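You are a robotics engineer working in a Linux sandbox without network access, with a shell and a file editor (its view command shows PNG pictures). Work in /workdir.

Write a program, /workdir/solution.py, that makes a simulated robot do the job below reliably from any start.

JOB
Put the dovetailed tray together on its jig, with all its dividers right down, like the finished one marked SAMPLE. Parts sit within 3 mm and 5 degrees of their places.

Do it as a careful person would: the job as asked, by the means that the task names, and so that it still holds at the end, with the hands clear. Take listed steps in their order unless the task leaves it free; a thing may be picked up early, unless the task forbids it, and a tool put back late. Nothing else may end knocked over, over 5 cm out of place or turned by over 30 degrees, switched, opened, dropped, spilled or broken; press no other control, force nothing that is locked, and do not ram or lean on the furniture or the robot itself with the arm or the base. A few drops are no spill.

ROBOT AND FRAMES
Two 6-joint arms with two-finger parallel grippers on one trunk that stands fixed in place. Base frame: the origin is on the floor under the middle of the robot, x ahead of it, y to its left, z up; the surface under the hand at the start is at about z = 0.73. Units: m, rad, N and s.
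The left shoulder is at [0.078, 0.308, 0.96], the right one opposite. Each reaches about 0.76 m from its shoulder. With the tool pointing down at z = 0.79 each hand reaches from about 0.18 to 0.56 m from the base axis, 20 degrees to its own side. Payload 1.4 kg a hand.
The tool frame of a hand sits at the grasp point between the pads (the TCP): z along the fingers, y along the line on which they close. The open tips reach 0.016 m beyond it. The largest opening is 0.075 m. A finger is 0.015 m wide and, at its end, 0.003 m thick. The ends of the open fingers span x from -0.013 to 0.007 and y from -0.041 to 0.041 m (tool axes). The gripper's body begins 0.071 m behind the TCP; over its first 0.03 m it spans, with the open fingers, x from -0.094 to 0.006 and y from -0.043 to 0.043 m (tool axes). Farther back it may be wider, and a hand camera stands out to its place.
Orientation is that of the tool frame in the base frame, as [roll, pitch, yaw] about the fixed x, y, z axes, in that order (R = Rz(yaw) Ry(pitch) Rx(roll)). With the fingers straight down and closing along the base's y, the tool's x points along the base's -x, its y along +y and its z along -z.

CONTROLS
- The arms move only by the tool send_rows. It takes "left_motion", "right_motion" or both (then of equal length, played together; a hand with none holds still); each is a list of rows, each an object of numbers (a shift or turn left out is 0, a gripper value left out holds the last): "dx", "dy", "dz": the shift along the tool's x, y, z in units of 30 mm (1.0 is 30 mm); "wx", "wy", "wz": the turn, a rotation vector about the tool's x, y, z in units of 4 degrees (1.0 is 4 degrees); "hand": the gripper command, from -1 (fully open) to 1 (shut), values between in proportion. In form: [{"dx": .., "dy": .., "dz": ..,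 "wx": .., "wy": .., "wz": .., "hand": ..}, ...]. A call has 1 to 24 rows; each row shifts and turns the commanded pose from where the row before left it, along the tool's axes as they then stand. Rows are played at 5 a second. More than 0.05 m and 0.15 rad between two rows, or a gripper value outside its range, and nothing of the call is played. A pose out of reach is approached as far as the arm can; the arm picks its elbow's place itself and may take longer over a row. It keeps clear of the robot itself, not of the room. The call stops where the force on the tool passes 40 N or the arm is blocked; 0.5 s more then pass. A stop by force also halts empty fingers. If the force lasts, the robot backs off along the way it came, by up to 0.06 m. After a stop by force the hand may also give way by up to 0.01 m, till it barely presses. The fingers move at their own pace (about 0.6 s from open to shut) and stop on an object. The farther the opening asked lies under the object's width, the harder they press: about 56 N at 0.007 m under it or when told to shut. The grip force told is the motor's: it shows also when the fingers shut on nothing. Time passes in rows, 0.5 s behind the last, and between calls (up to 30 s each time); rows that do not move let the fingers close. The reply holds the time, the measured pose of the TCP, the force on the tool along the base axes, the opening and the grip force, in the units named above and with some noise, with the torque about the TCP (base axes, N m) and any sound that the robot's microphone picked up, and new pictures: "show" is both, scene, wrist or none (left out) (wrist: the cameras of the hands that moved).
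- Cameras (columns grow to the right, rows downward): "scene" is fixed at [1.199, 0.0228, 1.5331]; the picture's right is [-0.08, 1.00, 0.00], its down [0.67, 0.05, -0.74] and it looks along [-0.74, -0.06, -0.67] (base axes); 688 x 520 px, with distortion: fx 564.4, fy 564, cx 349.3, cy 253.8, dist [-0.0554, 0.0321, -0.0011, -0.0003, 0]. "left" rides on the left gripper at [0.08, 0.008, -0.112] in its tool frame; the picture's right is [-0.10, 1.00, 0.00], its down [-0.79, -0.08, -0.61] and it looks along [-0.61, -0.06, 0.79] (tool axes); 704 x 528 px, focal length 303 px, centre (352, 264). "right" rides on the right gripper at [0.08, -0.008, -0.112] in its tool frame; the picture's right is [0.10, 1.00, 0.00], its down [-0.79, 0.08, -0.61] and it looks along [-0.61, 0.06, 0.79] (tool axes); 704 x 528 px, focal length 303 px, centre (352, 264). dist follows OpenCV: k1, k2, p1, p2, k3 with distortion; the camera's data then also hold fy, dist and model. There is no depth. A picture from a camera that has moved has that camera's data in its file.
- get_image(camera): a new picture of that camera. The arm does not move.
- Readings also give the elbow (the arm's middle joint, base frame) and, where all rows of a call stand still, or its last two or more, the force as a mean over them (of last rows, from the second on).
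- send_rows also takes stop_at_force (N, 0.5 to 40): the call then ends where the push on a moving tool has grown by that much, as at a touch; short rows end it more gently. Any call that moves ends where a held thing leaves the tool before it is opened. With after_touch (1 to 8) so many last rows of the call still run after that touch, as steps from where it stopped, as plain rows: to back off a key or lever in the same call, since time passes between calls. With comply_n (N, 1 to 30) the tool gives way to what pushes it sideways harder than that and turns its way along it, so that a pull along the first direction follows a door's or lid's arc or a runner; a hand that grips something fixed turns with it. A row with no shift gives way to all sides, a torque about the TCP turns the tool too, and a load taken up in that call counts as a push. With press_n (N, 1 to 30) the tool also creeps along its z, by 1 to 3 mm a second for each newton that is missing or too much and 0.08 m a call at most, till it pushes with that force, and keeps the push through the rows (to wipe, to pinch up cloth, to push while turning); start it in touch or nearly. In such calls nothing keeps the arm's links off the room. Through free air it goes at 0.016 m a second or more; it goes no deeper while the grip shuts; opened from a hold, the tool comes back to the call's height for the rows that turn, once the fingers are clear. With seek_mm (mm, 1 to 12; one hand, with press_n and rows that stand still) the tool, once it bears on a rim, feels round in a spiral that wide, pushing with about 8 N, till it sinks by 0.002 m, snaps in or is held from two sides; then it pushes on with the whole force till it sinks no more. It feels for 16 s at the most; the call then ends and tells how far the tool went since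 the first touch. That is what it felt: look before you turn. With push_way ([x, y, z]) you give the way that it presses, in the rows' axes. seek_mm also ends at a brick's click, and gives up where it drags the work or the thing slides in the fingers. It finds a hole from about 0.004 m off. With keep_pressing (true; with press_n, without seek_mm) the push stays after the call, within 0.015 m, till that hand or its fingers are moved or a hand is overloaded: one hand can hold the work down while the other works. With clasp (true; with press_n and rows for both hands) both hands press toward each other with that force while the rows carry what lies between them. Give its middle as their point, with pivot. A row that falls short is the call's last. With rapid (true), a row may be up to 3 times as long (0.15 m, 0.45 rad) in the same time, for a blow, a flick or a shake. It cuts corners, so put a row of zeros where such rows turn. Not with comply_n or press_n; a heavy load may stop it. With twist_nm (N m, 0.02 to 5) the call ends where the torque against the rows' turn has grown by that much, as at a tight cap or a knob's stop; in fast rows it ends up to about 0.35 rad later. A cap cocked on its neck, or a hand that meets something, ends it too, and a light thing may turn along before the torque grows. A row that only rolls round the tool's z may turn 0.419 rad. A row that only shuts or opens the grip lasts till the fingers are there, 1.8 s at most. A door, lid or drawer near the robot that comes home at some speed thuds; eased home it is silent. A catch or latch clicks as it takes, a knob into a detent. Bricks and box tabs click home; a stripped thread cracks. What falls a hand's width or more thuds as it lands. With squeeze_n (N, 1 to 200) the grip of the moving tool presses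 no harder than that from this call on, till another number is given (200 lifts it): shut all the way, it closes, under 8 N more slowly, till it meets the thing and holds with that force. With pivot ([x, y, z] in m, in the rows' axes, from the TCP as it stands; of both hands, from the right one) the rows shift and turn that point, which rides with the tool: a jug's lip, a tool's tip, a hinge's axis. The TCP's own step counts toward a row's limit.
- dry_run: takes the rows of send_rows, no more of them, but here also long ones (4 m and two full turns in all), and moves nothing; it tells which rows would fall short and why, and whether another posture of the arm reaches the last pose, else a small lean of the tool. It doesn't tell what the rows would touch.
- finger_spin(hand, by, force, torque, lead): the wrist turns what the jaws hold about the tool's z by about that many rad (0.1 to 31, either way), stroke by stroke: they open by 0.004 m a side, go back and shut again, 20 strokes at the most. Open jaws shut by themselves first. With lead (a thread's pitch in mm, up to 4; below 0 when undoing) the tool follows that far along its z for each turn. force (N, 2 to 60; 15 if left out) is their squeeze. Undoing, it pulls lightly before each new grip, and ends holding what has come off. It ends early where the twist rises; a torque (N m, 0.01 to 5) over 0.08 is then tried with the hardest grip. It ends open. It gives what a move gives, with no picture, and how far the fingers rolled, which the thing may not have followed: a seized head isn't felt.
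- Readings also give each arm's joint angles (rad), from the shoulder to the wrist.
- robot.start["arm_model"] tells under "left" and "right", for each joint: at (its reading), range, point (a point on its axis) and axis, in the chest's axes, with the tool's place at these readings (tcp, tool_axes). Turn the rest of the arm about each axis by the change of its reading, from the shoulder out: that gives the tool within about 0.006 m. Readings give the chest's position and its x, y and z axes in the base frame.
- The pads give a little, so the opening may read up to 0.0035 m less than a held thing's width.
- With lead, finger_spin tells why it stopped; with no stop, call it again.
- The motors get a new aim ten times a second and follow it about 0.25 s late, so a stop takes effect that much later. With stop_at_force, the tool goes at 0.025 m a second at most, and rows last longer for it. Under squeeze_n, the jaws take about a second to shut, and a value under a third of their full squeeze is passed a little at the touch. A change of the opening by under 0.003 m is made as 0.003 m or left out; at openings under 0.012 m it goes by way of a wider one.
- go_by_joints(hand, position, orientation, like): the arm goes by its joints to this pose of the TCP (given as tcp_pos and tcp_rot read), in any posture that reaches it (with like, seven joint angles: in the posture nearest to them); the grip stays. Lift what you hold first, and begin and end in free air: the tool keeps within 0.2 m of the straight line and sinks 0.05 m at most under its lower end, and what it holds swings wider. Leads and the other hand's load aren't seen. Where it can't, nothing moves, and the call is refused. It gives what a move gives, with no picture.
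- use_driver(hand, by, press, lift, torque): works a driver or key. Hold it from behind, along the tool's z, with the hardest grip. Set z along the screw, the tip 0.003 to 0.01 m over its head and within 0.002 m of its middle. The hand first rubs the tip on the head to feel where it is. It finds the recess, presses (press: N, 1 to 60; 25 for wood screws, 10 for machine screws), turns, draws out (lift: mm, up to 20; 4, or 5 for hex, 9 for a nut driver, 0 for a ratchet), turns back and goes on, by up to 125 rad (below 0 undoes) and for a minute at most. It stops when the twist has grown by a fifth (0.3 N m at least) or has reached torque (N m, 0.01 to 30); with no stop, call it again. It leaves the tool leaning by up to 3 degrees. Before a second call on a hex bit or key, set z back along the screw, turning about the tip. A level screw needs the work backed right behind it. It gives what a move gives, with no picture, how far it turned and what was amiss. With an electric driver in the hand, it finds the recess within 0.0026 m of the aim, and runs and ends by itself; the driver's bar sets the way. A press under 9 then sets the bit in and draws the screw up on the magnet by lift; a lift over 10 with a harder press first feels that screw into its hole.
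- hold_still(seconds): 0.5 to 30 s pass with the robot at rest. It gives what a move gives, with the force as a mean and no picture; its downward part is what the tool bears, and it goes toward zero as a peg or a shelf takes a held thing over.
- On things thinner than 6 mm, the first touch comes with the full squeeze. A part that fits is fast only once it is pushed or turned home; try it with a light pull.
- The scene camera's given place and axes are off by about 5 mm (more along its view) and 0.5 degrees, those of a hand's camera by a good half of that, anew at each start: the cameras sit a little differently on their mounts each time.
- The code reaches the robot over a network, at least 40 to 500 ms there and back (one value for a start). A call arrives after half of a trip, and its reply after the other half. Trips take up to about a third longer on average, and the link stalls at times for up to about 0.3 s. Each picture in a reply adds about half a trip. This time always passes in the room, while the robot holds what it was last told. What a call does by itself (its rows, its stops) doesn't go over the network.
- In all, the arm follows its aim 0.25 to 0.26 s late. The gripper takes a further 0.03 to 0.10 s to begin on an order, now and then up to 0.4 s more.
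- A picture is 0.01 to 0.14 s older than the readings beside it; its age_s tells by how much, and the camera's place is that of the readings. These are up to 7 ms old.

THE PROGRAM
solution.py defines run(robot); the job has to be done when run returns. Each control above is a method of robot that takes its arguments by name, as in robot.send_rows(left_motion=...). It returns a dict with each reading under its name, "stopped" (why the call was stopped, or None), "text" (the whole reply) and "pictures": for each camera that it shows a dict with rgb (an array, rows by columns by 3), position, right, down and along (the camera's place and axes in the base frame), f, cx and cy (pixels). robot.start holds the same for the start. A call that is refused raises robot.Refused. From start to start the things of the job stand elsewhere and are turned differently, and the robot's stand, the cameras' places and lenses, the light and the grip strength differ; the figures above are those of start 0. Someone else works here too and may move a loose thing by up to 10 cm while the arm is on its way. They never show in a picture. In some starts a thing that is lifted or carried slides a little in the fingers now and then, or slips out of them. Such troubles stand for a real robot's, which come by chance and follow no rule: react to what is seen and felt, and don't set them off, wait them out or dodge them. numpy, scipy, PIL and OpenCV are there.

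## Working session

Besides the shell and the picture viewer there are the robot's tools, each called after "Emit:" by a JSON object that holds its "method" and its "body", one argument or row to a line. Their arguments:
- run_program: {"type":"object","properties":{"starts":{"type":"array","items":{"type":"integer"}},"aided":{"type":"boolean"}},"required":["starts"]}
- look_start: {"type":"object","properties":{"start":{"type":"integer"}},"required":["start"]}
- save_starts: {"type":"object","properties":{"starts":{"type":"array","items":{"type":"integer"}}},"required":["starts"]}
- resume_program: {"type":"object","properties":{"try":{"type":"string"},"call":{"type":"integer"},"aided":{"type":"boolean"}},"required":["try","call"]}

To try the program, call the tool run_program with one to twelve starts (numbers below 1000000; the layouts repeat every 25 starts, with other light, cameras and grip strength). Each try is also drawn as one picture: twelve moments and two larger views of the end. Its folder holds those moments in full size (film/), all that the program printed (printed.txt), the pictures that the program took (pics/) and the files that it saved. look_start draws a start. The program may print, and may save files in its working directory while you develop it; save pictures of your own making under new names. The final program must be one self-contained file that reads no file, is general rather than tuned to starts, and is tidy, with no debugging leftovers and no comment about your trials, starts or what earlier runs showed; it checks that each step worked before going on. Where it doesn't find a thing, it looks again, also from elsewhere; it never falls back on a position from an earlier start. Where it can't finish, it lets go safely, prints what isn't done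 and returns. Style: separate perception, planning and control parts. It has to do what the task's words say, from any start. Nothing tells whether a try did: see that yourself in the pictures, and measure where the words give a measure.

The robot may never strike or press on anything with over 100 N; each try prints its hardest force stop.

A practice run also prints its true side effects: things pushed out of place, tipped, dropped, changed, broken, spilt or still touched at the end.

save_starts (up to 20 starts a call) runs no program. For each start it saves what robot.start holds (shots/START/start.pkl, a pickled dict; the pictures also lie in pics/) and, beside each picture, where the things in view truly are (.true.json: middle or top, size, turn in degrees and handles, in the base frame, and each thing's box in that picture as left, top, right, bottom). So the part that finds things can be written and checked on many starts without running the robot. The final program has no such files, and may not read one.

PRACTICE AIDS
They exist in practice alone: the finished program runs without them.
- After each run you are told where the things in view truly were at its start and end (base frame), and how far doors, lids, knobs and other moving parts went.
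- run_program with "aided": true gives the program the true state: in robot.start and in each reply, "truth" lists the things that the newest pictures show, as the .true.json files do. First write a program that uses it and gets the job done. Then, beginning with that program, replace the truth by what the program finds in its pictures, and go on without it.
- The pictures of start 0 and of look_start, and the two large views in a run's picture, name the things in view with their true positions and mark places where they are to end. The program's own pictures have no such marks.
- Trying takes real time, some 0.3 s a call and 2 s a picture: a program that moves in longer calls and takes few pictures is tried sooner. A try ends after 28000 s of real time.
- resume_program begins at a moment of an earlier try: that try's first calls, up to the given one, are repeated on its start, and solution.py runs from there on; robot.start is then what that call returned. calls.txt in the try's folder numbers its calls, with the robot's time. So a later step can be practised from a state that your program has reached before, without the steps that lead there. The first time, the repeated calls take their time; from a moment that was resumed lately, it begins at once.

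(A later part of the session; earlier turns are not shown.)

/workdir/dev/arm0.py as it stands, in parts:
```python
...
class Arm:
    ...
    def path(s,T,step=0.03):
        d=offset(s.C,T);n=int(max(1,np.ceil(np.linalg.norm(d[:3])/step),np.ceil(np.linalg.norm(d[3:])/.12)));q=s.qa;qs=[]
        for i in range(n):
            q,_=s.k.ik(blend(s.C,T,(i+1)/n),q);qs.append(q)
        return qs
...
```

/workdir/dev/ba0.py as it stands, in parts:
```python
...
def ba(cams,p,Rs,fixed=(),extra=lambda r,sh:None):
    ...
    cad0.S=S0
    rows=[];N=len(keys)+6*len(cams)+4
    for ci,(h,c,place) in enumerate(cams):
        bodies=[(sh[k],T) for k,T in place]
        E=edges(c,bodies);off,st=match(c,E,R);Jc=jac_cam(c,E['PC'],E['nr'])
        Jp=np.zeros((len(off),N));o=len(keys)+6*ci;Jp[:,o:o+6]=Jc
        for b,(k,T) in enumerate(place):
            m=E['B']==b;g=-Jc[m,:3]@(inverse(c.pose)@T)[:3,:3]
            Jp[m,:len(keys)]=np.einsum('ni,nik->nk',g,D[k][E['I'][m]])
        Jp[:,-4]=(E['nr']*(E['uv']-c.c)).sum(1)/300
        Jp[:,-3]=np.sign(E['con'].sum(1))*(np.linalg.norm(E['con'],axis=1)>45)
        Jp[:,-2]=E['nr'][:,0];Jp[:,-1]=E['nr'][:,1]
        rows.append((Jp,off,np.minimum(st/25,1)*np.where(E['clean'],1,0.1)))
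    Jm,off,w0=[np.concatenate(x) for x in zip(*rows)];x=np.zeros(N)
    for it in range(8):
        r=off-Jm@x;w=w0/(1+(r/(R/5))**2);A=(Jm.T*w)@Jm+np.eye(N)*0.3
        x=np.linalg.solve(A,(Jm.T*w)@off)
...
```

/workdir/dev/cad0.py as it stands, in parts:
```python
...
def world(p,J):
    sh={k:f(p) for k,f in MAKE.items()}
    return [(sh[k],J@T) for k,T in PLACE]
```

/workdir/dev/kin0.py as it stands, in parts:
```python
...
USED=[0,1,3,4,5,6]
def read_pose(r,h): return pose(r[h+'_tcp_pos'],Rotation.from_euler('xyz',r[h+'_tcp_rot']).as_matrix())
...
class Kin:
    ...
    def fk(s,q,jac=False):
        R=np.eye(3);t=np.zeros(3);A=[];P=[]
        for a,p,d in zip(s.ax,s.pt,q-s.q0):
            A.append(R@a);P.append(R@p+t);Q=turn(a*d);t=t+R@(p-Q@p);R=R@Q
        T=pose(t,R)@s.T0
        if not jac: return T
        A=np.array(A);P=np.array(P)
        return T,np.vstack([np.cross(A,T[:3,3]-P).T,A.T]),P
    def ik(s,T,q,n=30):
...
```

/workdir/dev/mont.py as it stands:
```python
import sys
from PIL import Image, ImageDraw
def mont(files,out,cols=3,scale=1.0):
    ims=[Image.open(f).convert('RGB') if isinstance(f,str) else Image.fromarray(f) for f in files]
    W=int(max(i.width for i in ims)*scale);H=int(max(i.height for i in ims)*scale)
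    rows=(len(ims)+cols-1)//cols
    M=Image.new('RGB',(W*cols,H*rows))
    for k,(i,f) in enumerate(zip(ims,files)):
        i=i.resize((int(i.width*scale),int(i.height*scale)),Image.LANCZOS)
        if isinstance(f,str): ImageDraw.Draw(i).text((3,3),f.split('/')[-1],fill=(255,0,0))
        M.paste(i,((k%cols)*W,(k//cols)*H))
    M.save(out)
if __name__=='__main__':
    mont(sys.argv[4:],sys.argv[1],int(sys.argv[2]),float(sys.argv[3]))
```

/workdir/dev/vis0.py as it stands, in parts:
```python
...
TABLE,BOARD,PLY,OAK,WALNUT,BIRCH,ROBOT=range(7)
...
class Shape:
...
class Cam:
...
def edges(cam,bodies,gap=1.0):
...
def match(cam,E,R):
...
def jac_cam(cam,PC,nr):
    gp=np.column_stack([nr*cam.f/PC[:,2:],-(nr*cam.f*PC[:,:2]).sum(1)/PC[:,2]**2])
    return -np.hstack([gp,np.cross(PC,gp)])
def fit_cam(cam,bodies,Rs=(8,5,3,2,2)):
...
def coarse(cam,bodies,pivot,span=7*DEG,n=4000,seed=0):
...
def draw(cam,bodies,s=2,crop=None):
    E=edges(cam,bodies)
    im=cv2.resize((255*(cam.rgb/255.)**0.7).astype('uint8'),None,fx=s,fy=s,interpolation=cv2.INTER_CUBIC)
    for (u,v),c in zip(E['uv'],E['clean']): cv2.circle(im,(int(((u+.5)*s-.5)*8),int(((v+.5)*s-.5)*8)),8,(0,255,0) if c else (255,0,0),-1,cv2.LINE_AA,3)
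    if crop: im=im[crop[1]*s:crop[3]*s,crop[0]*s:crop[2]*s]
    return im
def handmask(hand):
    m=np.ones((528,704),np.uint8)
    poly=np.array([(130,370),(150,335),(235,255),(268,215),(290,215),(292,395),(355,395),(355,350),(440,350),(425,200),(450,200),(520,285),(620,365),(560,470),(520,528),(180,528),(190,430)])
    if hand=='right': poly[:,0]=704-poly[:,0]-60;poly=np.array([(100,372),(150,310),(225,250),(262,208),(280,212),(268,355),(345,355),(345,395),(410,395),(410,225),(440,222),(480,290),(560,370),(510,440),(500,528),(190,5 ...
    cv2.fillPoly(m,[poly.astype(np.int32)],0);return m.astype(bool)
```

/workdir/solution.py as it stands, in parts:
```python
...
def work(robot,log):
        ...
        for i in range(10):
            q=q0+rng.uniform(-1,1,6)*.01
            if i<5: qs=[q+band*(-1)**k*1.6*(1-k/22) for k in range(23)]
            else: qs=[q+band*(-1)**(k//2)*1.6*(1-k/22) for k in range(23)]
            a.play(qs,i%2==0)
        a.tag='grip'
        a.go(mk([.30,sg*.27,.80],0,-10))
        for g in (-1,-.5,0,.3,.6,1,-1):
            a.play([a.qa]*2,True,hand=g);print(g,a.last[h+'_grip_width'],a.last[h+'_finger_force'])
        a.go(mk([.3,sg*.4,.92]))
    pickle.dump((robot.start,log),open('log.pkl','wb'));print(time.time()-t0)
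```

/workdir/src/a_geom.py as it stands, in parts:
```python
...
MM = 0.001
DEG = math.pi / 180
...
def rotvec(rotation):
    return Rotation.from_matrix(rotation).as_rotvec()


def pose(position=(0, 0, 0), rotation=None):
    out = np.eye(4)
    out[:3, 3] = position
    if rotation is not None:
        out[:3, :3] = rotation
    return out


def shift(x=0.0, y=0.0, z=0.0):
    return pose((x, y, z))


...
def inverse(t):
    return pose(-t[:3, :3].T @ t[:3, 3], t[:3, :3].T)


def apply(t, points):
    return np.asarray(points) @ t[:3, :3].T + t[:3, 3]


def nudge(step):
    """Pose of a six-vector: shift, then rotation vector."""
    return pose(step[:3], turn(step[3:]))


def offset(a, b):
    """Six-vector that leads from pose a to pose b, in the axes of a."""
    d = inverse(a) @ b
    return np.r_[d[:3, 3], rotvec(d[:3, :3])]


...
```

```bash
cd /workdir; cat > dev/fit1.py <<'E'
from cad0 import *
from kin0 import *
import pickle,json,sys
np.set_printoptions(suppress=True,linewidth=170,precision=1)
p=json.load(open('dev/p0.json'))
J=shift(.53,-.095,.75);bodies=world(p,J)
for run in sys.argv[1:]:
    start,log=pickle.load(open(f'runs/{run}/log.pkl','rb'));out=[]
    for h,tag,qa,r in log:
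        T=None;q=None
        if r.get('pictures') and tag!='grip':
            c=Cam(r['pictures'][h]);c.mask=handmask(h);T0=c.pose.copy();Tt=read_pose(r,h)
            piv=apply(inverse(T0),apply(Tt,(0,0,-.15)))
            s=coarse(c,bodies,piv,9*DEG);q=fit_cam(c,bodies);T=(T0,c.pose,q)
            if q[0]<.7:print(h,tag,round(s,2),np.round(q,2)*100,(offset(T0,c.pose)*np.r_[[1000]*3,[1/DEG]*3]).round(1))
        out.append((h,tag,qa,{k:v for k,v in r.items() if k!='pictures'},T))
    pickle.dump((start['arm_model'],start['chest position'],out),open(f'runs/{run}/fit.pkl','wb'))
E
python3 dev/fit1.py 006_start0 & python3 dev/fit1.py 006_start1; wait
cat > dev/k3.py <<'E'
from kin0 import *
import pickle,sys
np.set_printoptions(suppress=True,linewidth=190,precision=1)
am,ch,log=pickle.load(open(f'runs/{sys.argv[1]}/fit.pkl','rb'))
K={h:Kin({'arm_model':am,'chest position':ch},h) for h in am}
def qest(h,r):
    q=np.array(r[h+'_joint angles'])[USED];T,J,_=K[h].fk(q,True);X=read_pose(r,h)
    e=np.r_[X[:3,3]-T[:3,3],rotvec(X[:3,:3]@T[:3,:3].T)];W=np.r_[[1/.00006]*3,[1/.0004]*3]
    A=np.vstack([J*W[:,None],np.eye(6)/.0004]);return q+np.linalg.lstsq(A,np.r_[e*W,np.zeros(6)],rcond=None)[0]
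if __name__=='__main__':
  q0=None
  for h,tag,qa,r,T in log:
    if h!=sys.argv[2]: continue
    q=qest(h,r)
    if tag=='ramp':
        if q0 is None: q0=qa
        print(' '.join(f'{v:6.1f}' for v in (qa-q0)*1000),'|',' '.join(f'{v:6.1f}' for v in (q-q0)*1000),'|',' '.join(f'{v:6.1f}' for v in (qa-q)*1000))
    if tag=='dither': print('dither',(qa-q)*1000)
E
python3 dev/k3.py 006_start0 left; python3 dev/k3.py 006_start1 right | tail -10
```

```text
   0.0    0.0    0.0    0.0    0.0    0.0 |    2.0   27.5   -9.1    9.2  -13.5   -6.4 |   -2.0  -27.5    9.1   -9.2   13.5    6.4
   1.0    4.0    4.0    2.0    1.5    1.5 |    1.8   28.3    0.1    6.0  -13.0   -2.7 |   -0.8  -24.3    3.9   -4.0   14.5    4.2
   2.0    8.0    8.0    4.0    3.0    3.0 |    2.2   28.8    0.6    6.0  -11.9   -2.0 |   -0.2  -20.8    7.4   -2.0   14.9    5.0
   3.0   12.0   12.0    6.0    4.5    4.5 |    2.2   28.6    0.8    6.2  -11.9   -2.0 |    0.8  -16.6   11.2   -0.2   16.4    6.5
   4.0   16.0   16.0    8.0    6.0    6.0 |    4.5   30.0    3.1    7.2   -6.7    2.7 |   -0.5  -14.0   12.9    0.8   12.7    3.3
   5.0   20.0   20.0   10.0    7.5    7.5 |    4.7   29.3    9.0    6.3   -6.2    1.4 |    0.3   -9.3   11.0    3.7   13.7    6.1
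   6.0   24.0   24.0   12.0    9.0    9.0 |    5.4   30.1   10.1   11.0   -6.7    0.7 |    0.6   -6.1   13.9    1.0   15.7    8.3
   7.0   28.0   28.0   14.0   10.5   10.5 |    5.4   30.3   10.5   12.8   -6.4    3.8 |    1.6   -2.3   17.5    1.2   16.9    6.7
   8.0   32.0   32.0   16.0   12.0   12.0 |    6.6   30.8   16.4   13.8   -2.6    4.8 |    1.4    1.2   15.6    2.2   14.6    7.2
   9.0   36.0   36.0   18.0   13.5   13.5 |    7.5   30.6   23.4   17.6   -1.2    4.7 |    1.5    5.4   12.6    0.4   14.7    8.8
  10.0   40.0   40.0   20.0   15.0   15.0 |    7.2   31.6   35.1   20.2   -0.8    8.8 |    2.8    8.4    4.9   -0.2   15.8    6.2
  11.0   44.0   44.0   22.0   16.5   16.5 |    7.7   31.6   35.4   20.1   -0.3   11.0 |    3.3   12.4    8.6    1.9   16.8    5.5
  12.0   48.0   48.0   24.0   18.0   18.0 |    7.9   32.0   35.6   20.7    5.0   11.3 |    4.1   16.0   12.4    3.3   13.0    6.7
  13.0   52.0   52.0   26.0   19.5   19.5 |    8.0   32.2   37.1   19.7    5.0   11.5 |    5.0   19.8   14.9    6.3   14.5    8.0
  14.0   56.0   56.0   28.0   21.0   21.0 |    8.3   33.7   44.9   22.0    6.1   11.5 |    5.7   22.3   11.1    6.0   14.9    9.5
  15.0   60.0   60.0   30.0   22.5   22.5 |    8.9   34.8   44.5   24.9    7.8   12.3 |    6.1   25.2   15.5    5.1   14.7   10.2
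  16.0   64.0   64.0   32.0   24.0   24.0 |    8.5   36.9   51.2   25.1    7.4   14.5 |    7.5   27.1   12.8    6.9   16.6    9.5
  17.0   68.0   68.0   34.0   25.5   25.5 |   11.2   45.5   54.9   30.8   11.3   18.9 |    5.8   22.5   13.1    3.2   14.2    6.6
  18.0   72.0   72.0   36.0   27.0   27.0 |   13.9   46.1   64.4   31.6   13.9   21.9 |    4.1   25.9    7.6    4.4   13.1    5.1
  19.0   76.0   76.0   38.0   28.5   28.5 |   14.2   48.8   67.1   32.6   14.2   25.7 |    4.8   27.2    8.9    5.4   14.3    2.8
  20.0   80.0   80.0   40.0   30.0   30.0 |   14.5   54.3   73.8   34.1   14.3   26.3 |    5.5   25.7    6.2    5.9   15.7    3.7
  21.0   84.0   84.0   42.0   31.5   31.5 |   15.0   61.3   77.2   42.1   15.1   26.1 |    6.0   22.7    6.8   -0.1   16.4    5.4
  22.0   88.0   88.0   44.0   33.0   33.0 |   16.6   61.6   77.6   42.2   20.3   28.5 |    5.4   26.4   10.4    1.8   12.7    4.5
  23.0   92.0   92.0   46.0   34.5   34.5 |   16.7   63.8   86.1   43.0   20.4   28.7 |    6.3   28.2    5.9    3.0   14.1    5.8
  22.0   88.0   88.0   44.0   33.0   33.0 |   16.5   69.2   85.8   45.9   20.2   30.4 |    5.5   18.8    2.2   -1.9   12.8    2.6
  21.0   84.0   84.0   42.0   31.5   31.5 |   16.3   68.7   85.7   46.2   20.3   30.2 |    4.7   15.3   -1.7   -4.2   11.2    1.3
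  20.0   80.0   80.0   40.0   30.0   30.0 |   16.7   67.9   84.3   46.0   20.7   31.2 |    3.3   12.1   -4.3   -6.0    9.3   -1.2
  19.0   76.0   76.0   38.0   28.5   28.5 |   16.7   68.1   82.8   46.7   20.7   31.1 |    2.3    7.9   -6.8   -8.7    7.8   -2.6
  18.0   72.0   72.0   36.0   27.0   27.0 |   15.9   67.6   73.6   46.6   20.8   30.8 |    2.1    4.4   -1.6  -10.6    6.2   -3.8
  17.0   68.0   68.0   34.0   25.5   25.5 |   15.7   67.1   73.9   44.5   20.6   30.5 |    1.3    0.9   -5.9  -10.5    4.9   -5.0
  16.0   64.0   64.0   32.0   24.0   24.0 |   15.1   67.2   65.3   44.6   20.2   30.7 |    0.9   -3.2   -1.3  -12.6    3.8   -6.7
  15.0   60.0   60.0   30.0   22.5   22.5 |   15.4   67.0   61.1   44.2   20.5   30.4 |   -0.4   -7.0   -1.1  -14.2    2.0   -7.9
  14.0   56.0   56.0   28.0   21.0   21.0 |   13.7   67.0   59.6   39.5   20.4   28.9 |    0.3  -11.0   -3.6  -11.5    0.6   -7.9
  13.0   52.0   52.0   26.0   19.5   19.5 |   13.0   66.4   60.1   36.0   20.4   28.7 |   -0.0  -14.4   -8.1  -10.0   -0.9   -9.2
  12.0   48.0   48.0   24.0   18.0   18.0 |   12.0   65.3   57.8   35.5   19.6   28.7 |    0.0  -17.3   -9.8  -11.5   -1.6  -10.7
  11.0   44.0   44.0   22.0   16.5   16.5 |   12.5   65.3   52.0   35.5   19.6   28.3 |   -1.5  -21.3   -8.0  -13.5   -3.1  -11.8
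  10.0   40.0   40.0   20.0   15.0   15.0 |   11.3   64.9   34.1   35.7   19.9   28.6 |   -1.3  -24.9    5.9  -15.7   -4.9  -13.6
   9.0   36.0   36.0   18.0   13.5   13.5 |   10.7   64.8   34.0   35.7   20.0   28.3 |   -1.7  -28.8    2.0  -17.7   -6.5  -14.8
   8.0   32.0   32.0   16.0   12.0   12.0 |   10.4   64.6   33.7   35.6   19.7   27.1 |   -2.4  -32.6   -1.7  -19.6   -7.7  -15.1
   7.0   28.0   28.0   14.0   10.5   10.5 |   10.0   63.8   33.3   29.9   19.0   20.0 |   -3.0  -35.8   -5.3  -15.9   -8.5   -9.5
   6.0   24.0   24.0   12.0    9.0    9.0 |   10.2   59.8   16.4   23.3   18.4   19.2 |   -4.2  -35.8    7.6  -11.3   -9.4  -10.2
   5.0   20.0   20.0   10.0    7.5    7.5 |    9.8   54.1   16.7   20.9   18.0   18.5 |   -4.8  -34.1    3.3  -10.9  -10.5  -11.0
   4.0   16.0   16.0    8.0    6.0    6.0 |    6.6   51.2   15.9   19.5   13.0   15.4 |   -2.6  -35.2    0.1  -11.5   -7.0   -9.4
   3.0   12.0   12.0    6.0    4.5    4.5 |    5.6   50.8   15.4   18.9   11.6   12.8 |   -2.6  -38.8   -3.4  -12.9   -7.1   -8.3
   2.0    8.0    8.0    4.0    3.0    3.0 |    5.2   43.2   11.0   17.8    9.8   12.3 |   -3.2  -35.2   -3.0  -13.8   -6.8   -9.3
   1.0    4.0    4.0    2.0    1.5    1.5 |    5.2   42.9   11.0   17.9    9.4    8.5 |   -4.2  -38.9   -7.0  -15.9   -7.9   -7.0
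   0.0    0.0    0.0    0.0    0.0    0.0 |    4.2   38.2    0.0   16.4   10.0    7.8 |   -4.2  -38.2   -0.0  -16.4  -10.0   -7.8
  -1.0   -4.0   -4.0   -2.0   -1.5   -1.5 |    2.8   35.8   -4.7   12.6    6.9    6.1 |   -3.8  -39.8    0.7  -14.6   -8.4   -7.6
  -2.0   -8.0   -8.0   -4.0   -3.0   -3.0 |    2.4   24.8   -4.8    8.8    4.3    5.8 |   -4.4  -32.8   -3.2  -12.8   -7.3   -8.8
  -3.0  -12.0  -12.0   -6.0   -4.5   -4.5 |    1.6   22.0   -4.8    3.6    2.4    2.0 |   -4.6  -34.0   -7.2   -9.6   -6.9   -6.5
  -4.0  -16.0  -16.0   -8.0   -6.0   -6.0 |    0.7   21.0   -6.7    3.7    2.9    1.6 |   -4.7  -37.0   -9.3  -11.7   -8.9   -7.6
  -5.0  -20.0  -20.0  -10.0   -7.5   -7.5 |   -0.7   20.8  -18.7    4.2    0.5    1.2 |   -4.3  -40.8   -1.3  -14.2   -8.0   -8.7
  -6.0  -24.0  -24.0  -12.0   -9.0   -9.0 |   -1.5   18.2  -20.8    3.6   -0.7    1.0 |   -4.5  -42.2   -3.2  -15.6   -8.3  -10.0
  -7.0  -28.0  -28.0  -14.0  -10.5  -10.5 |   -3.2   13.3  -22.4    1.4   -4.3   -1.4 |   -3.8  -41.3   -5.6  -15.4   -6.2   -9.1
  -8.0  -32.0  -32.0  -16.0  -12.0  -12.0 |   -3.6    7.0  -29.8   -3.2   -4.3   -4.8 |   -4.4  -39.0   -2.2  -12.8   -7.7   -7.2
  -9.0  -36.0  -36.0  -18.0  -13.5  -13.5 |   -4.6    2.4  -30.8   -2.1   -4.5   -4.5 |   -4.4  -38.4   -5.2  -15.9   -9.0   -9.0
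 -10.0  -40.0  -40.0  -20.0  -15.0  -15.0 |   -6.4    1.7  -38.9   -3.1   -9.7   -4.9 |   -3.6  -41.7   -1.1  -16.9   -5.3  -10.1
dither [  3.6 -12.5   1.   -2.8   3.7   2.1]
dither [  0.9 -11.8   2.2  -2.5   8.1  -4.3]
dither [ -2.1 -13.9   1.8  -0.4   9.3  -4.6]
dither [ 5.3 -9.6  8.  -4.   1.2  2.1]
dither [ -0.2 -10.8   0.7  -3.4  -1.    0.8]
dither [  2.6 -15.8   3.8  -1.7   3.8  -0.7]
dither [  1.3 -12.5  -2.4  -1.4   0.8  -1.3]
dither [ 2.3 -8.6  1.3 -4.8  3.5 -2.2]
dither [ 1.9 -9.7 -2.5  2.   0.9 -2.9]
dither [-0.2 -6.5 -0.1 -0.4  0.2 -4.2]
dither [ 2.8  1.8 -3.6  5.4  3.4 -1. ]
dither [ 0.8 -8.5 -2.5  6.5  6.   1.7]
dither [ 3.  -8.3 -6.7  3.6  5.8  9.3]
dither [ -2.9 -13.9  -6.2   3.2  -0.4   6.3]
dither [-3.  -8.9 -2.2  2.2  3.5  3. ]
dither [  0.6  -6.  -11.    7.1   4.5   3.2]
dither [ 1.2 -4.9 -4.7  8.3  5.2  2.9]
dither [-0.4 -2.  -7.3 10.   3.2  5.3]
dither [ 2.3 -2.9 -7.6  8.8  3.6  2. ]
dither [ 1.2 -5.2 -8.7  7.5  2.2  3. ]
```

```bash
cd /workdir; cat > dev/k4.py <<'E'
from kin0 import *
import pickle,sys
from scipy.optimize import least_squares
np.set_printoptions(suppress=True,linewidth=190,precision=1)
def gravity(k,q):
    T,J,P=k.fk(q,True);A=J[3:].T
    ms=[(1.4,(P[1]+P[2])/2,1),(1.0,(P[2]+P[3])/2,2),(0.45,(P[3]+P[4])/2,3),(0.4,apply(T,(-.044,0,-.15)),4),(0.6,apply(T,(-.04,0,-.085)),5)]
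    return np.array([sum(A[j]@np.cross(c-P[j],(0,0,-9.81*m)) for m,c,l in ms if l>=j) for j in range(6)])
for run in sys.argv[1:]:
  am,ch,log=pickle.load(open(f'runs/{run}/fit.pkl','rb'))
  for h in am:
    k=Kin({'arm_model':am,'chest position':ch},h);D=[]
    for hh,tag,qa,r,T in log:
        if hh==h and T:
            X=inverse(read_pose(r,h))@T[0];D.append((tag,np.array(r[h+'_joint angles'])[USED],X,T,qa))
    X=D[0][2].copy();X[:3,3]=np.mean([d[2][:3,3] for d in D],0);X[:3,:3]=Rotation.from_matrix([d[2][:3,:3] for d in D]).mean().as_matrix()
    Q=[k.ik(d[3][0]@inverse(X),d[1])[0] for d in D];G=np.array([gravity(k,q) for q in Q])
    def res(x):
        return np.concatenate([offset(k.fk(q+x[:6]+x[12:18]*g)@X@nudge(x[6:12])@inverse(X),d[3][1]@inverse(X))*np.r_[[1000]*3,[150]*3] for q,g,d in zip(Q,G,D)]+[x*20])
    s=least_squares(res,np.zeros(18),loss='soft_l1');x=s.x
    print(run,h,'off',x[:6]*1000,'cam',x[6:12]*1000,'comp',x[12:]*1000,'rms',np.sqrt((s.fun[:-18].reshape(-1,6)**2).mean(0)))
    for q,g,d in zip(Q,G,D):
        qt=k.ik(d[3][1]@inverse(X@nudge(x[6:12])),q)[0]
        if run==sys.argv[1] and h=='left': print(d[0],' '.join(f'{v:6.1f}' for v in (qt-q)*1000),'|',' '.join(f'{v:5.2f}' for v in g),'|',' '.join(f'{v:6.1f}' for v in (d[4]-q)*1000),'|',' '.join(f'{v:5.2f}' for v in q))
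E
python3 dev/k4.py 006_start0 006_start1
```

```text
006_start0 left off [  0.2  33.  -61.5  29.6  17.8 -12.2] cam [-1.2  1.9 -2.2  0.8 -4.9 11.7] comp [ 0.  -0.8  6.7 -0.5  6.9 -2.5] rms [1.3 1.2 0.6 0.4 0.4 0.5]
rand   -0.7   21.3  -29.5   31.4   20.1   -9.4 |  0.00 11.15  5.01  0.19  0.01 -0.00 |    1.3   23.5  -22.6   13.8   -8.4    8.6 |  0.38  0.85  1.01  1.18  1.56  0.21
rand   -3.1   21.2  -14.3   23.3   25.8  -12.1 |  0.00  9.96  5.15  0.47  0.07  0.00 |    1.3  -25.1    7.4   -8.2  -13.8  -13.3 |  0.67  0.63  1.43  0.79  1.41 -0.84
rand    0.2   35.2  -54.8   47.5   17.1   -9.9 |  0.00 11.66  5.29  0.47  0.14 -0.00 |    2.3   28.3  -25.1   21.6  -12.8   10.0 |  0.22  0.90  0.88  1.07  1.26 -0.61
rand   -1.5   28.5  -36.1   35.4   13.8  -11.1 |  0.00 11.45  5.19  0.37  0.04 -0.00 |   -0.4  -30.0    8.9   10.6    6.6   12.6 |  0.32  0.87  0.97  1.08  1.49 -0.15
rand    0.7   25.6  -30.8   32.9   16.0   -6.9 |  0.00 10.63  5.06  0.33 -0.10 -0.00 |    4.8  -33.7   15.8    6.4   14.8   11.2 |  0.38  0.75  1.25  0.96  1.79  1.31
rand   -3.3   31.6  -47.3   40.8   17.9  -11.3 |  0.00 12.03  5.22  0.42 -0.07  0.00 |    4.8   27.4  -20.4   15.7   -8.2  -13.1 |  0.49  0.99  0.72  1.18  1.69 -0.19
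rand    0.5   21.5  -19.5   26.2   15.5   -8.3 |  0.00  8.64  5.11  0.47  0.05 -0.00 |   -1.1  -25.8   21.2  -17.5  -14.2   -7.4 |  0.22  0.45  1.65  0.76  1.46 -0.23
rand   -2.2   19.2  -18.3   24.4   14.6  -17.5 |  0.00 10.65  5.39  0.72 -0.09 -0.00 |   -0.4   20.1  -13.0    8.5   11.6   10.6 |  0.64  0.70  1.36  0.60  1.79  0.57
rand    0.4   19.9  -25.0   30.4   19.2   -8.4 |  0.00 10.77  5.13  0.37 -0.02 -0.00 |    0.4   23.4  -19.8   19.5   -9.3  -12.4 |  0.42  0.76  1.21  0.96  1.62  0.24
rand    3.1   38.4  -60.7   51.6   16.9   -9.6 |  0.00 12.09  5.39  0.58  0.10 -0.00 |   -1.7   33.5  -33.1   22.3  -13.5  -12.7 |  0.34  0.96  0.77  1.03  1.35 -0.33
rand    6.1   15.5  -12.6   17.5   14.7   -8.5 |  0.00  8.87  4.78  0.14 -0.12  0.00 |   -4.6  -28.3   13.3    6.2   13.4    9.8 |  0.31  0.53  1.56  1.01  1.83  1.23
rand   -0.0   20.9  -23.4   27.6   23.8  -10.6 |  0.00 10.65  5.09  0.32 -0.04 -0.00 |    2.8   23.6  -15.3    8.3   -9.9   11.3 |  0.60  0.75  1.22  1.00  1.70  1.35
rand    3.8   61.7 -103.6   71.7   15.0   -9.3 |  0.00 12.36  5.00  0.30 -0.23 -0.00 |   -0.7  -19.2   61.1  -32.2   18.1    5.7 |  0.41  1.13  0.46  1.40  2.05  1.61
rand    0.3   37.0  -55.5   46.6   25.6   -9.2 |  0.00 12.22  5.10  0.30 -0.03 -0.00 |    0.0   16.4   -2.6    2.5   -9.0  -10.1 |  0.70  1.06  0.64  1.28  1.66  1.06
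rand    2.7   26.7  -37.9   37.0   17.6   -4.0 |  0.00 11.20  5.03  0.23  0.03 -0.00 |    0.8   -9.4   -4.5    1.9  -12.9    1.2 |  0.16  0.86  1.05  1.13  1.56  1.05
rand    2.5   28.3  -39.5   37.7   18.3   -9.4 |  0.00 11.60  5.15  0.33 -0.06  0.00 |   -1.6   21.1  -10.2    5.4   11.3  -15.6 |  0.60  0.91  0.85  1.19  1.70  0.59
rand   -4.4   21.9  -25.4   29.3   20.8  -11.8 |  0.00 11.67  5.14  0.34 -0.05  0.00 |    5.6   11.2   10.4    5.6  -10.4  -12.6 |  0.62  0.93  0.78  1.23  1.66 -0.19
rand   -3.1   25.5  -26.4   31.7   17.7  -13.2 |  0.00 10.85  5.16  0.40 -0.05 -0.00 |    8.2  -34.7   19.4  -19.5   17.4   13.2 |  0.62  0.77  1.21  0.93  1.70  1.05
rand    4.7   24.9  -31.8   33.7   25.0   -7.8 |  0.00 11.28  5.18  0.36 -0.01 -0.00 |   -4.2   23.1  -17.1   10.0  -12.8   -9.6 |  0.60  0.84  1.02  1.08  1.62  1.01
rand    1.3   32.0  -45.2   41.5   16.3  -14.9 |  0.00 12.47  5.58  0.76 -0.04  0.00 |   -4.2   22.6   -3.3  -21.0  -12.6  -12.5 |  0.60  1.01  0.77  0.85  1.65 -0.19
ramp    1.8   25.7  -28.6   29.9   15.4  -14.8 |  0.00 11.84  5.37  0.62 -0.12  0.00 |    0.7  -16.8   10.9   -0.5   15.5    5.7 |  0.58  0.92  1.07  0.75  1.84  0.51
ramp   -1.0   24.1  -28.3   29.9   15.1  -15.2 |  0.00 11.82  5.34  0.60 -0.12  0.00 |    1.9   -2.7   18.2    0.4   16.4    6.2 |  0.58  0.92  1.08  0.76  1.84  0.52
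ramp   -4.1   23.1  -28.3   30.3   15.0  -15.5 |  0.00 11.76  5.27  0.55 -0.13  0.00 |    2.7   11.9    9.1    1.7   16.0    5.5 |  0.58  0.92  1.10  0.76  1.85  0.52
ramp   -4.7   22.9  -30.1   31.3   16.0  -15.5 |  0.00 11.74  5.23  0.53 -0.13  0.00 |    6.1   25.3   15.0    5.5   14.9    9.6 |  0.58  0.92  1.11  0.77  1.85  0.53
ramp   -4.3   20.5  -26.0   28.1   16.5  -15.2 |  0.00 11.71  5.13  0.47 -0.14  0.00 |    5.3   26.5   10.9    4.6   14.8    4.3 |  0.59  0.94  1.13  0.78  1.86  0.54
ramp   -5.5   19.5  -25.9   28.7   16.4  -15.5 |  0.00 11.67  5.03  0.41 -0.14  0.00 |    6.0   27.1    7.3    2.0   14.5    5.5 |  0.59  0.95  1.15  0.79  1.87  0.54
ramp   -4.3   22.0  -27.1   29.6   17.0  -14.0 |  0.00 11.69  5.02  0.41 -0.14  0.00 |    2.9    7.4   -6.4   -8.2    8.5   -1.8 |  0.59  0.96  1.15  0.79  1.87  0.54
ramp   -3.2   22.6  -25.9   28.6   16.5  -14.7 |  0.00 11.75  5.08  0.44 -0.14  0.00 |   -0.0   -7.6    0.2  -15.2    2.1   -7.9 |  0.59  0.96  1.13  0.79  1.87  0.54
ramp    0.1   24.2  -27.2   29.7   17.1  -13.3 |  0.00 11.78  5.12  0.47 -0.14  0.00 |   -0.8  -22.3   -6.2  -14.6   -3.3  -12.1 |  0.59  0.95  1.12  0.78  1.87  0.54
ramp    1.8   26.6  -29.0   32.2   17.7  -13.6 |  0.00 11.83  5.18  0.50 -0.14  0.00 |   -3.2  -36.1   -5.1  -15.8   -8.5   -9.4 |  0.59  0.95  1.10  0.77  1.87  0.53
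ramp    2.2   27.4  -29.5   30.7   17.2  -13.4 |  0.00 11.85  5.27  0.55 -0.13  0.00 |   -2.4  -38.1   -3.6  -13.6   -6.8   -9.3 |  0.58  0.94  1.09  0.76  1.86  0.53
ramp    2.9   27.6  -30.6   31.5   17.7  -13.4 |  0.00 11.86  5.36  0.61 -0.13  0.00 |   -4.1  -39.2   -0.5  -14.3   -8.5   -8.0 |  0.58  0.92  1.07  0.75  1.85  0.52
ramp    3.3   24.5  -23.4   26.3   17.1  -14.4 |  0.00 11.86  5.43  0.66 -0.12  0.00 |   -4.3  -40.5   -2.0  -13.1   -7.9   -8.4 |  0.57  0.91  1.05  0.75  1.85  0.51
ramp    3.3   24.4  -21.1   24.5   16.8  -14.9 |  0.00 11.84  5.49  0.70 -0.12 -0.00 |   -4.4  -38.8   -3.9  -16.7   -9.6   -9.4 |  0.57  0.89  1.04  0.74  1.84  0.51
dither   -1.0   23.0  -23.7   26.4   16.3  -15.4 |  0.00 11.79  5.44  0.67 -0.12  0.00 |    3.9  -12.3    0.5   -2.1    3.9    1.9 |  0.57  0.89  1.07  0.74  1.84  0.51
dither    2.6   24.0  -25.5   27.9   14.9  -14.5 |  0.00 11.77  5.42  0.65 -0.12  0.00 |   -1.7  -14.4    3.1   -1.2    9.5   -4.0 |  0.57  0.89  1.07  0.75  1.84  0.51
dither    1.0   20.9  -20.1   24.2   15.9  -15.6 |  0.00 11.80  5.44  0.67 -0.12  0.00 |   -0.2  -11.8    2.8   -5.0   -1.5    0.4 |  0.57  0.89  1.06  0.74  1.84  0.51
dither    1.7   22.3  -22.5   25.8   15.8  -15.3 |  0.00 11.80  5.44  0.67 -0.12  0.00 |    1.3  -12.9   -2.1   -1.9    1.4   -1.5 |  0.57  0.89  1.06  0.74  1.85  0.51
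dither    0.7   22.3  -23.3   26.6   16.1  -15.1 |  0.00 11.82  5.42  0.66 -0.12  0.00 |    1.7   -9.6   -3.2    2.4    0.2   -3.6 |  0.57  0.90  1.06  0.74  1.84  0.51
006_start0 right off [ -21.7   81.8 -131.9   83.6  -46.8    0.7] cam [-3.7  3.   4.   1.3 -0.5  1. ] comp [  0.   -3.6  13.6   6.6 -44.    0.5] rms [2.5 2.6 1.  0.6 0.8 0.3]
006_start1 left off [-12.9  -8.8  -7.   -4.9 -24.2   0.3] cam [-1.3 -1.9 -2.7 -6.   0.  -0.2] comp [-0.   0.7  3.1  6.  23.7 -0.5] rms [1.1 1.1 0.8 0.3 0.4 0.5]
006_start1 right off [  1.   49.8 -65.9  37.6   5.8  -9.5] cam [ 1.3  7.   0.9  4.1  3.1 -9.8] comp [  0.   -2.2   7.6   6.4 -43.6   0.8] rms [2.  2.  0.8 0.5 0.6 0.3]
```

```bash
cd /workdir; python3 - <<'E'
import sys; sys.path.insert(0,'dev')
import pickle,numpy as np
from mont import mont
start,log=pickle.load(open('runs/006_start0/log.pkl','rb'))
ims=[(255*(r['pictures'][h]['rgb']/255.)**0.6).astype('uint8') for h,tag,qa,r in log if tag=='grip' and r.get('pictures')]
mont([ims[i][150:] for i in (0,3,5,7,10,12)],'pics/a.png',3,0.95)
E
```

```text
(no output)
```

View /workdir/pics/a.png

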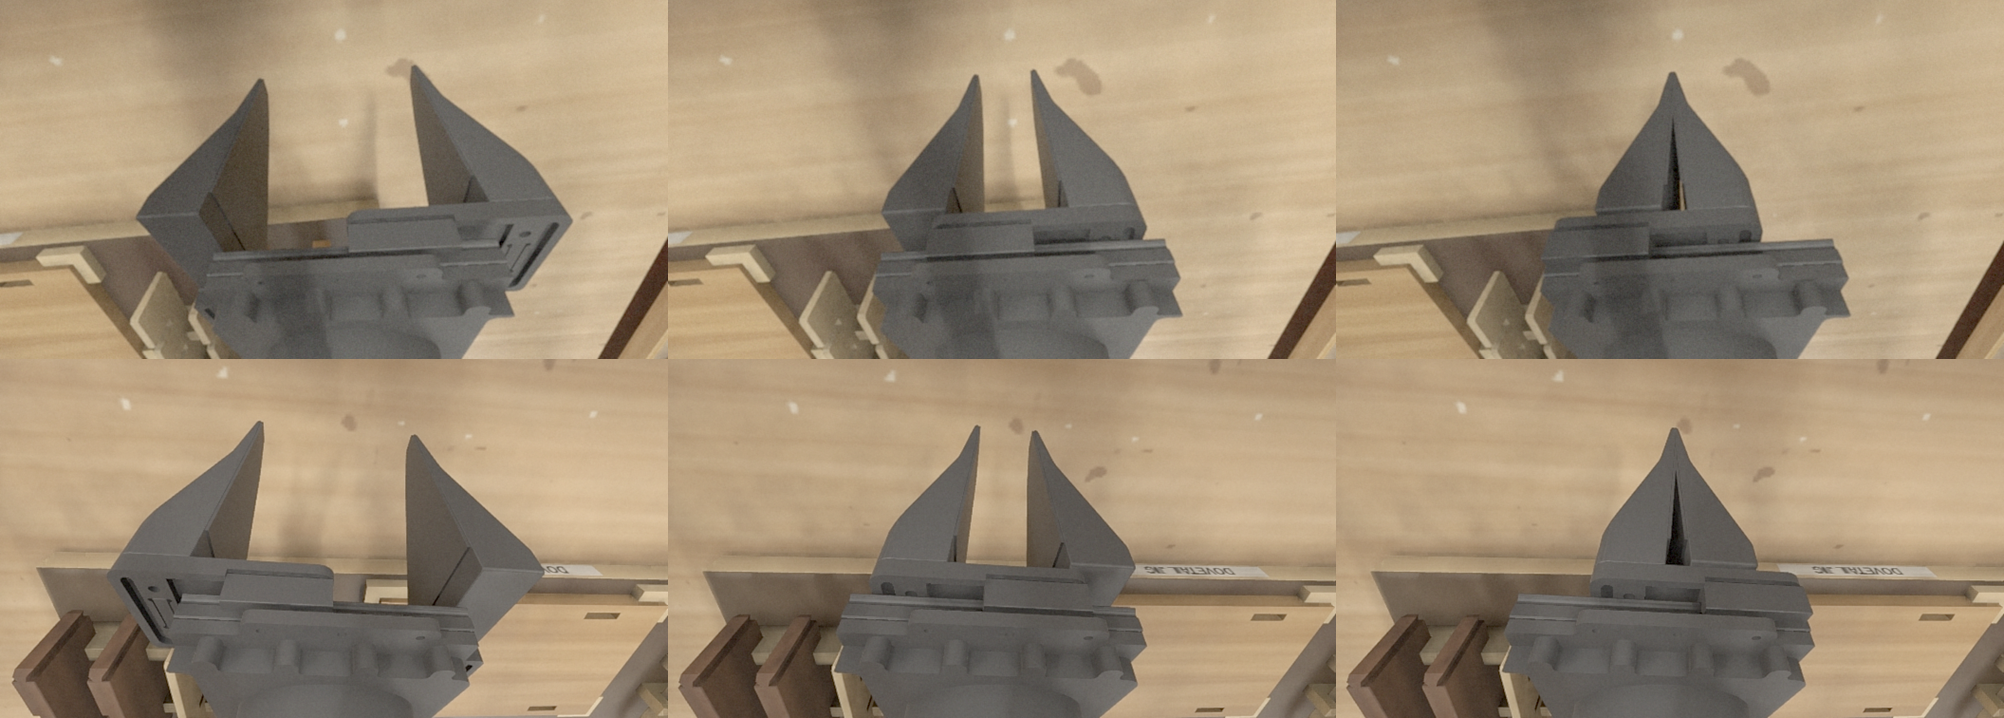

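```bash
cd /workdir; cat > dev/fing.py <<'E'
from cad0 import *
from kin0 import *
import cad0,pickle
from mont import mont
np.set_printoptions(suppress=True,linewidth=170,precision=1)
Z=[16,10,0,-20,-40,-56,-66]
p={}
for z,xn,xf,yi,yo in zip(Z,[3,6,6,6,6,6,6],[-7,-10,-14,-27,-45,-60,-70],[0,0,0,1,1.5,2,2],[1.5,3,6,13,19,24,25]):
    p.update({f'n{z}':xn,f'f{z}':xf,f'i{z}':yi,f'o{z}':yo})
def verts(p,s):
    L=[[(p[f'{a}{z}'],s*p[f'{b}{z}'],z) for a in 'nf' for b in 'io'] for z in Z]
    return [np.array(a+b,float) for a,b in zip(L,L[1:])]
cams=[];views=[]
for run in ('006_start0','006_start1'):
    start,log=pickle.load(open(f'runs/{run}/log.pkl','rb'))
    for hand in ('left','right'):
        for h,tag,qa,r in log:
            if tag=='grip' and h==hand and r.get('pictures'):
                c=Cam(r['pictures'][h]);X=inverse(read_pose(r,h))@c.pose;c.mask[350:]=False
                views.append((len(cams),c,r[h+'_grip_width']))
        cams.append([X,X.copy()]);print(X[:3,3]*1000,X[:3,:3]*1000)
keys=list(p);p0=dict(p)
for R in (14,12,10,8,6,5,4,3,2,2):
    sh=[Shape([v*MM for v in verts(p,s)],ROBOT,0.002) for s in (1,-1)];D=[]
    for s,x in zip((1,-1),sh):
        v0=np.vstack(verts(p,s));ia,ib,t=x.ref[:,0].astype(int),x.ref[:,1].astype(int),x.ref[:,2:,None]
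        dv=np.stack([np.vstack(verts({**p,k:p[k]+1},s))-v0 for k in keys],-1)*MM;D.append(dv[ia]*(1-t)+dv[ib]*t)
    N=len(keys)+24;rows=[]
    for ci,c,w in views:
        c.pose=cams[ci][0];bodies=[(sh[0],shift(y=w/2)),(sh[1],shift(y=-w/2))]
        E=edges(c,bodies);m=np.linalg.norm(E['con'],axis=1)>100;E={k:v[m] for k,v in E.items()}
        off,st=match(c,E,R);Jc=jac_cam(c,E['PC'],E['nr']);Jp=np.zeros((len(off),N));Jp[:,len(keys)+6*ci:][:,:6]=Jc
        for b in range(2):
            m=E['B']==b;g=-Jc[m,:3]@c.pose[:3,:3].T;Jp[m,:len(keys)]=np.einsum('ni,nik->nk',g,D[b][E['I'][m]])
        rows.append((Jp,off,np.minimum(st/25,1)**2))
    Jm,off,w0=[np.concatenate(x) for x in zip(*rows)];x=np.zeros(N)
    pr=np.r_[[.3]*len(keys),np.tile(np.r_[[1/.003**2]*3,[1/.005**2]*3],4)]*4;mu=np.r_[[p0[k]-p[k] for k in keys],np.concatenate([offset(a,b) for a,b in cams])]
    pr[:len(keys)]=0.1
    for it in range(8):
        r=off-Jm@x;w=w0/(1+(r/(R/4))**2);x=np.linalg.solve((Jm.T*w)@Jm+np.diag(pr),(Jm.T*w)@off+pr*mu)
    for i,k in enumerate(keys): p[k]+=x[i]
    for ci in range(4): cams[ci][0]=cams[ci][0]@nudge(x[len(keys)+6*ci:][:6])
    print(R,np.median(np.abs(r[w0>.5])).round(2))
for z in Z: print(z,[round(float(p[f'{a}{z}']),1) for a in 'nfio'])
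for a,b in cams: print(offset(b,a)*1000)
ims=[]
for i in (0,3,5,7,10,12):
    ci,c,w=views[i];ims.append(draw(c,[(sh[0],shift(y=w/2)),(sh[1],shift(y=-w/2))],2,(120,190,620,400)))
mont(ims,'pics/a.png',2,0.9)
E
python3 dev/fing.py
```

```text
[  79.4    8.1 -109.9] [[ -96.1 -787.6 -608.6]
 [ 995.4  -74.7  -60.5]
 [   2.2 -611.6  791.1]]
[  80.1   -6.6 -111.8] [[  98.5 -787.3 -608.6]
 [ 995.1   79.    58.8]
 [   1.8 -611.5  791.3]]
[  79.2    8.2 -109.9] [[ -96.3 -787.6 -608.6]
 [ 995.4  -76.3  -58.8]
 [  -0.1 -611.4  791.3]]
[  80.2   -6.7 -111.8] [[  99.2 -787.5 -608.3]
 [ 995.1   78.    61.2]
 [  -0.8 -611.4  791.4]]
14 0.4
12 0.26
10 0.25
8 0.24
6 0.22
5 0.18
4 0.17
3 0.15
2 0.13
2 0.12
16 [0.4, -4.0, 1.6, 2.0]
10 [6.3, -4.6, 0.1, 2.8]
0 [5.9, -14.8, 0.1, 4.7]
-20 [7.3, -32.2, 1.1, 7.7]
-40 [6.3, -47.9, 2.0, 17.3]
-56 [6.8, -60.0, 2.9, 23.3]
-66 [3.3, -70.0, 1.4, 25.5]
[-2.3  2.9 -5.  -0.4  2.3  3.8]
[-2.9  3.7 -3.1 -1.   1.3 -0. ]
[-1.5  1.2 -6.6 -3.4  0.4  1.2]
[ 2.6  6.  -3.6  0.8 -2.9  0.4]
```

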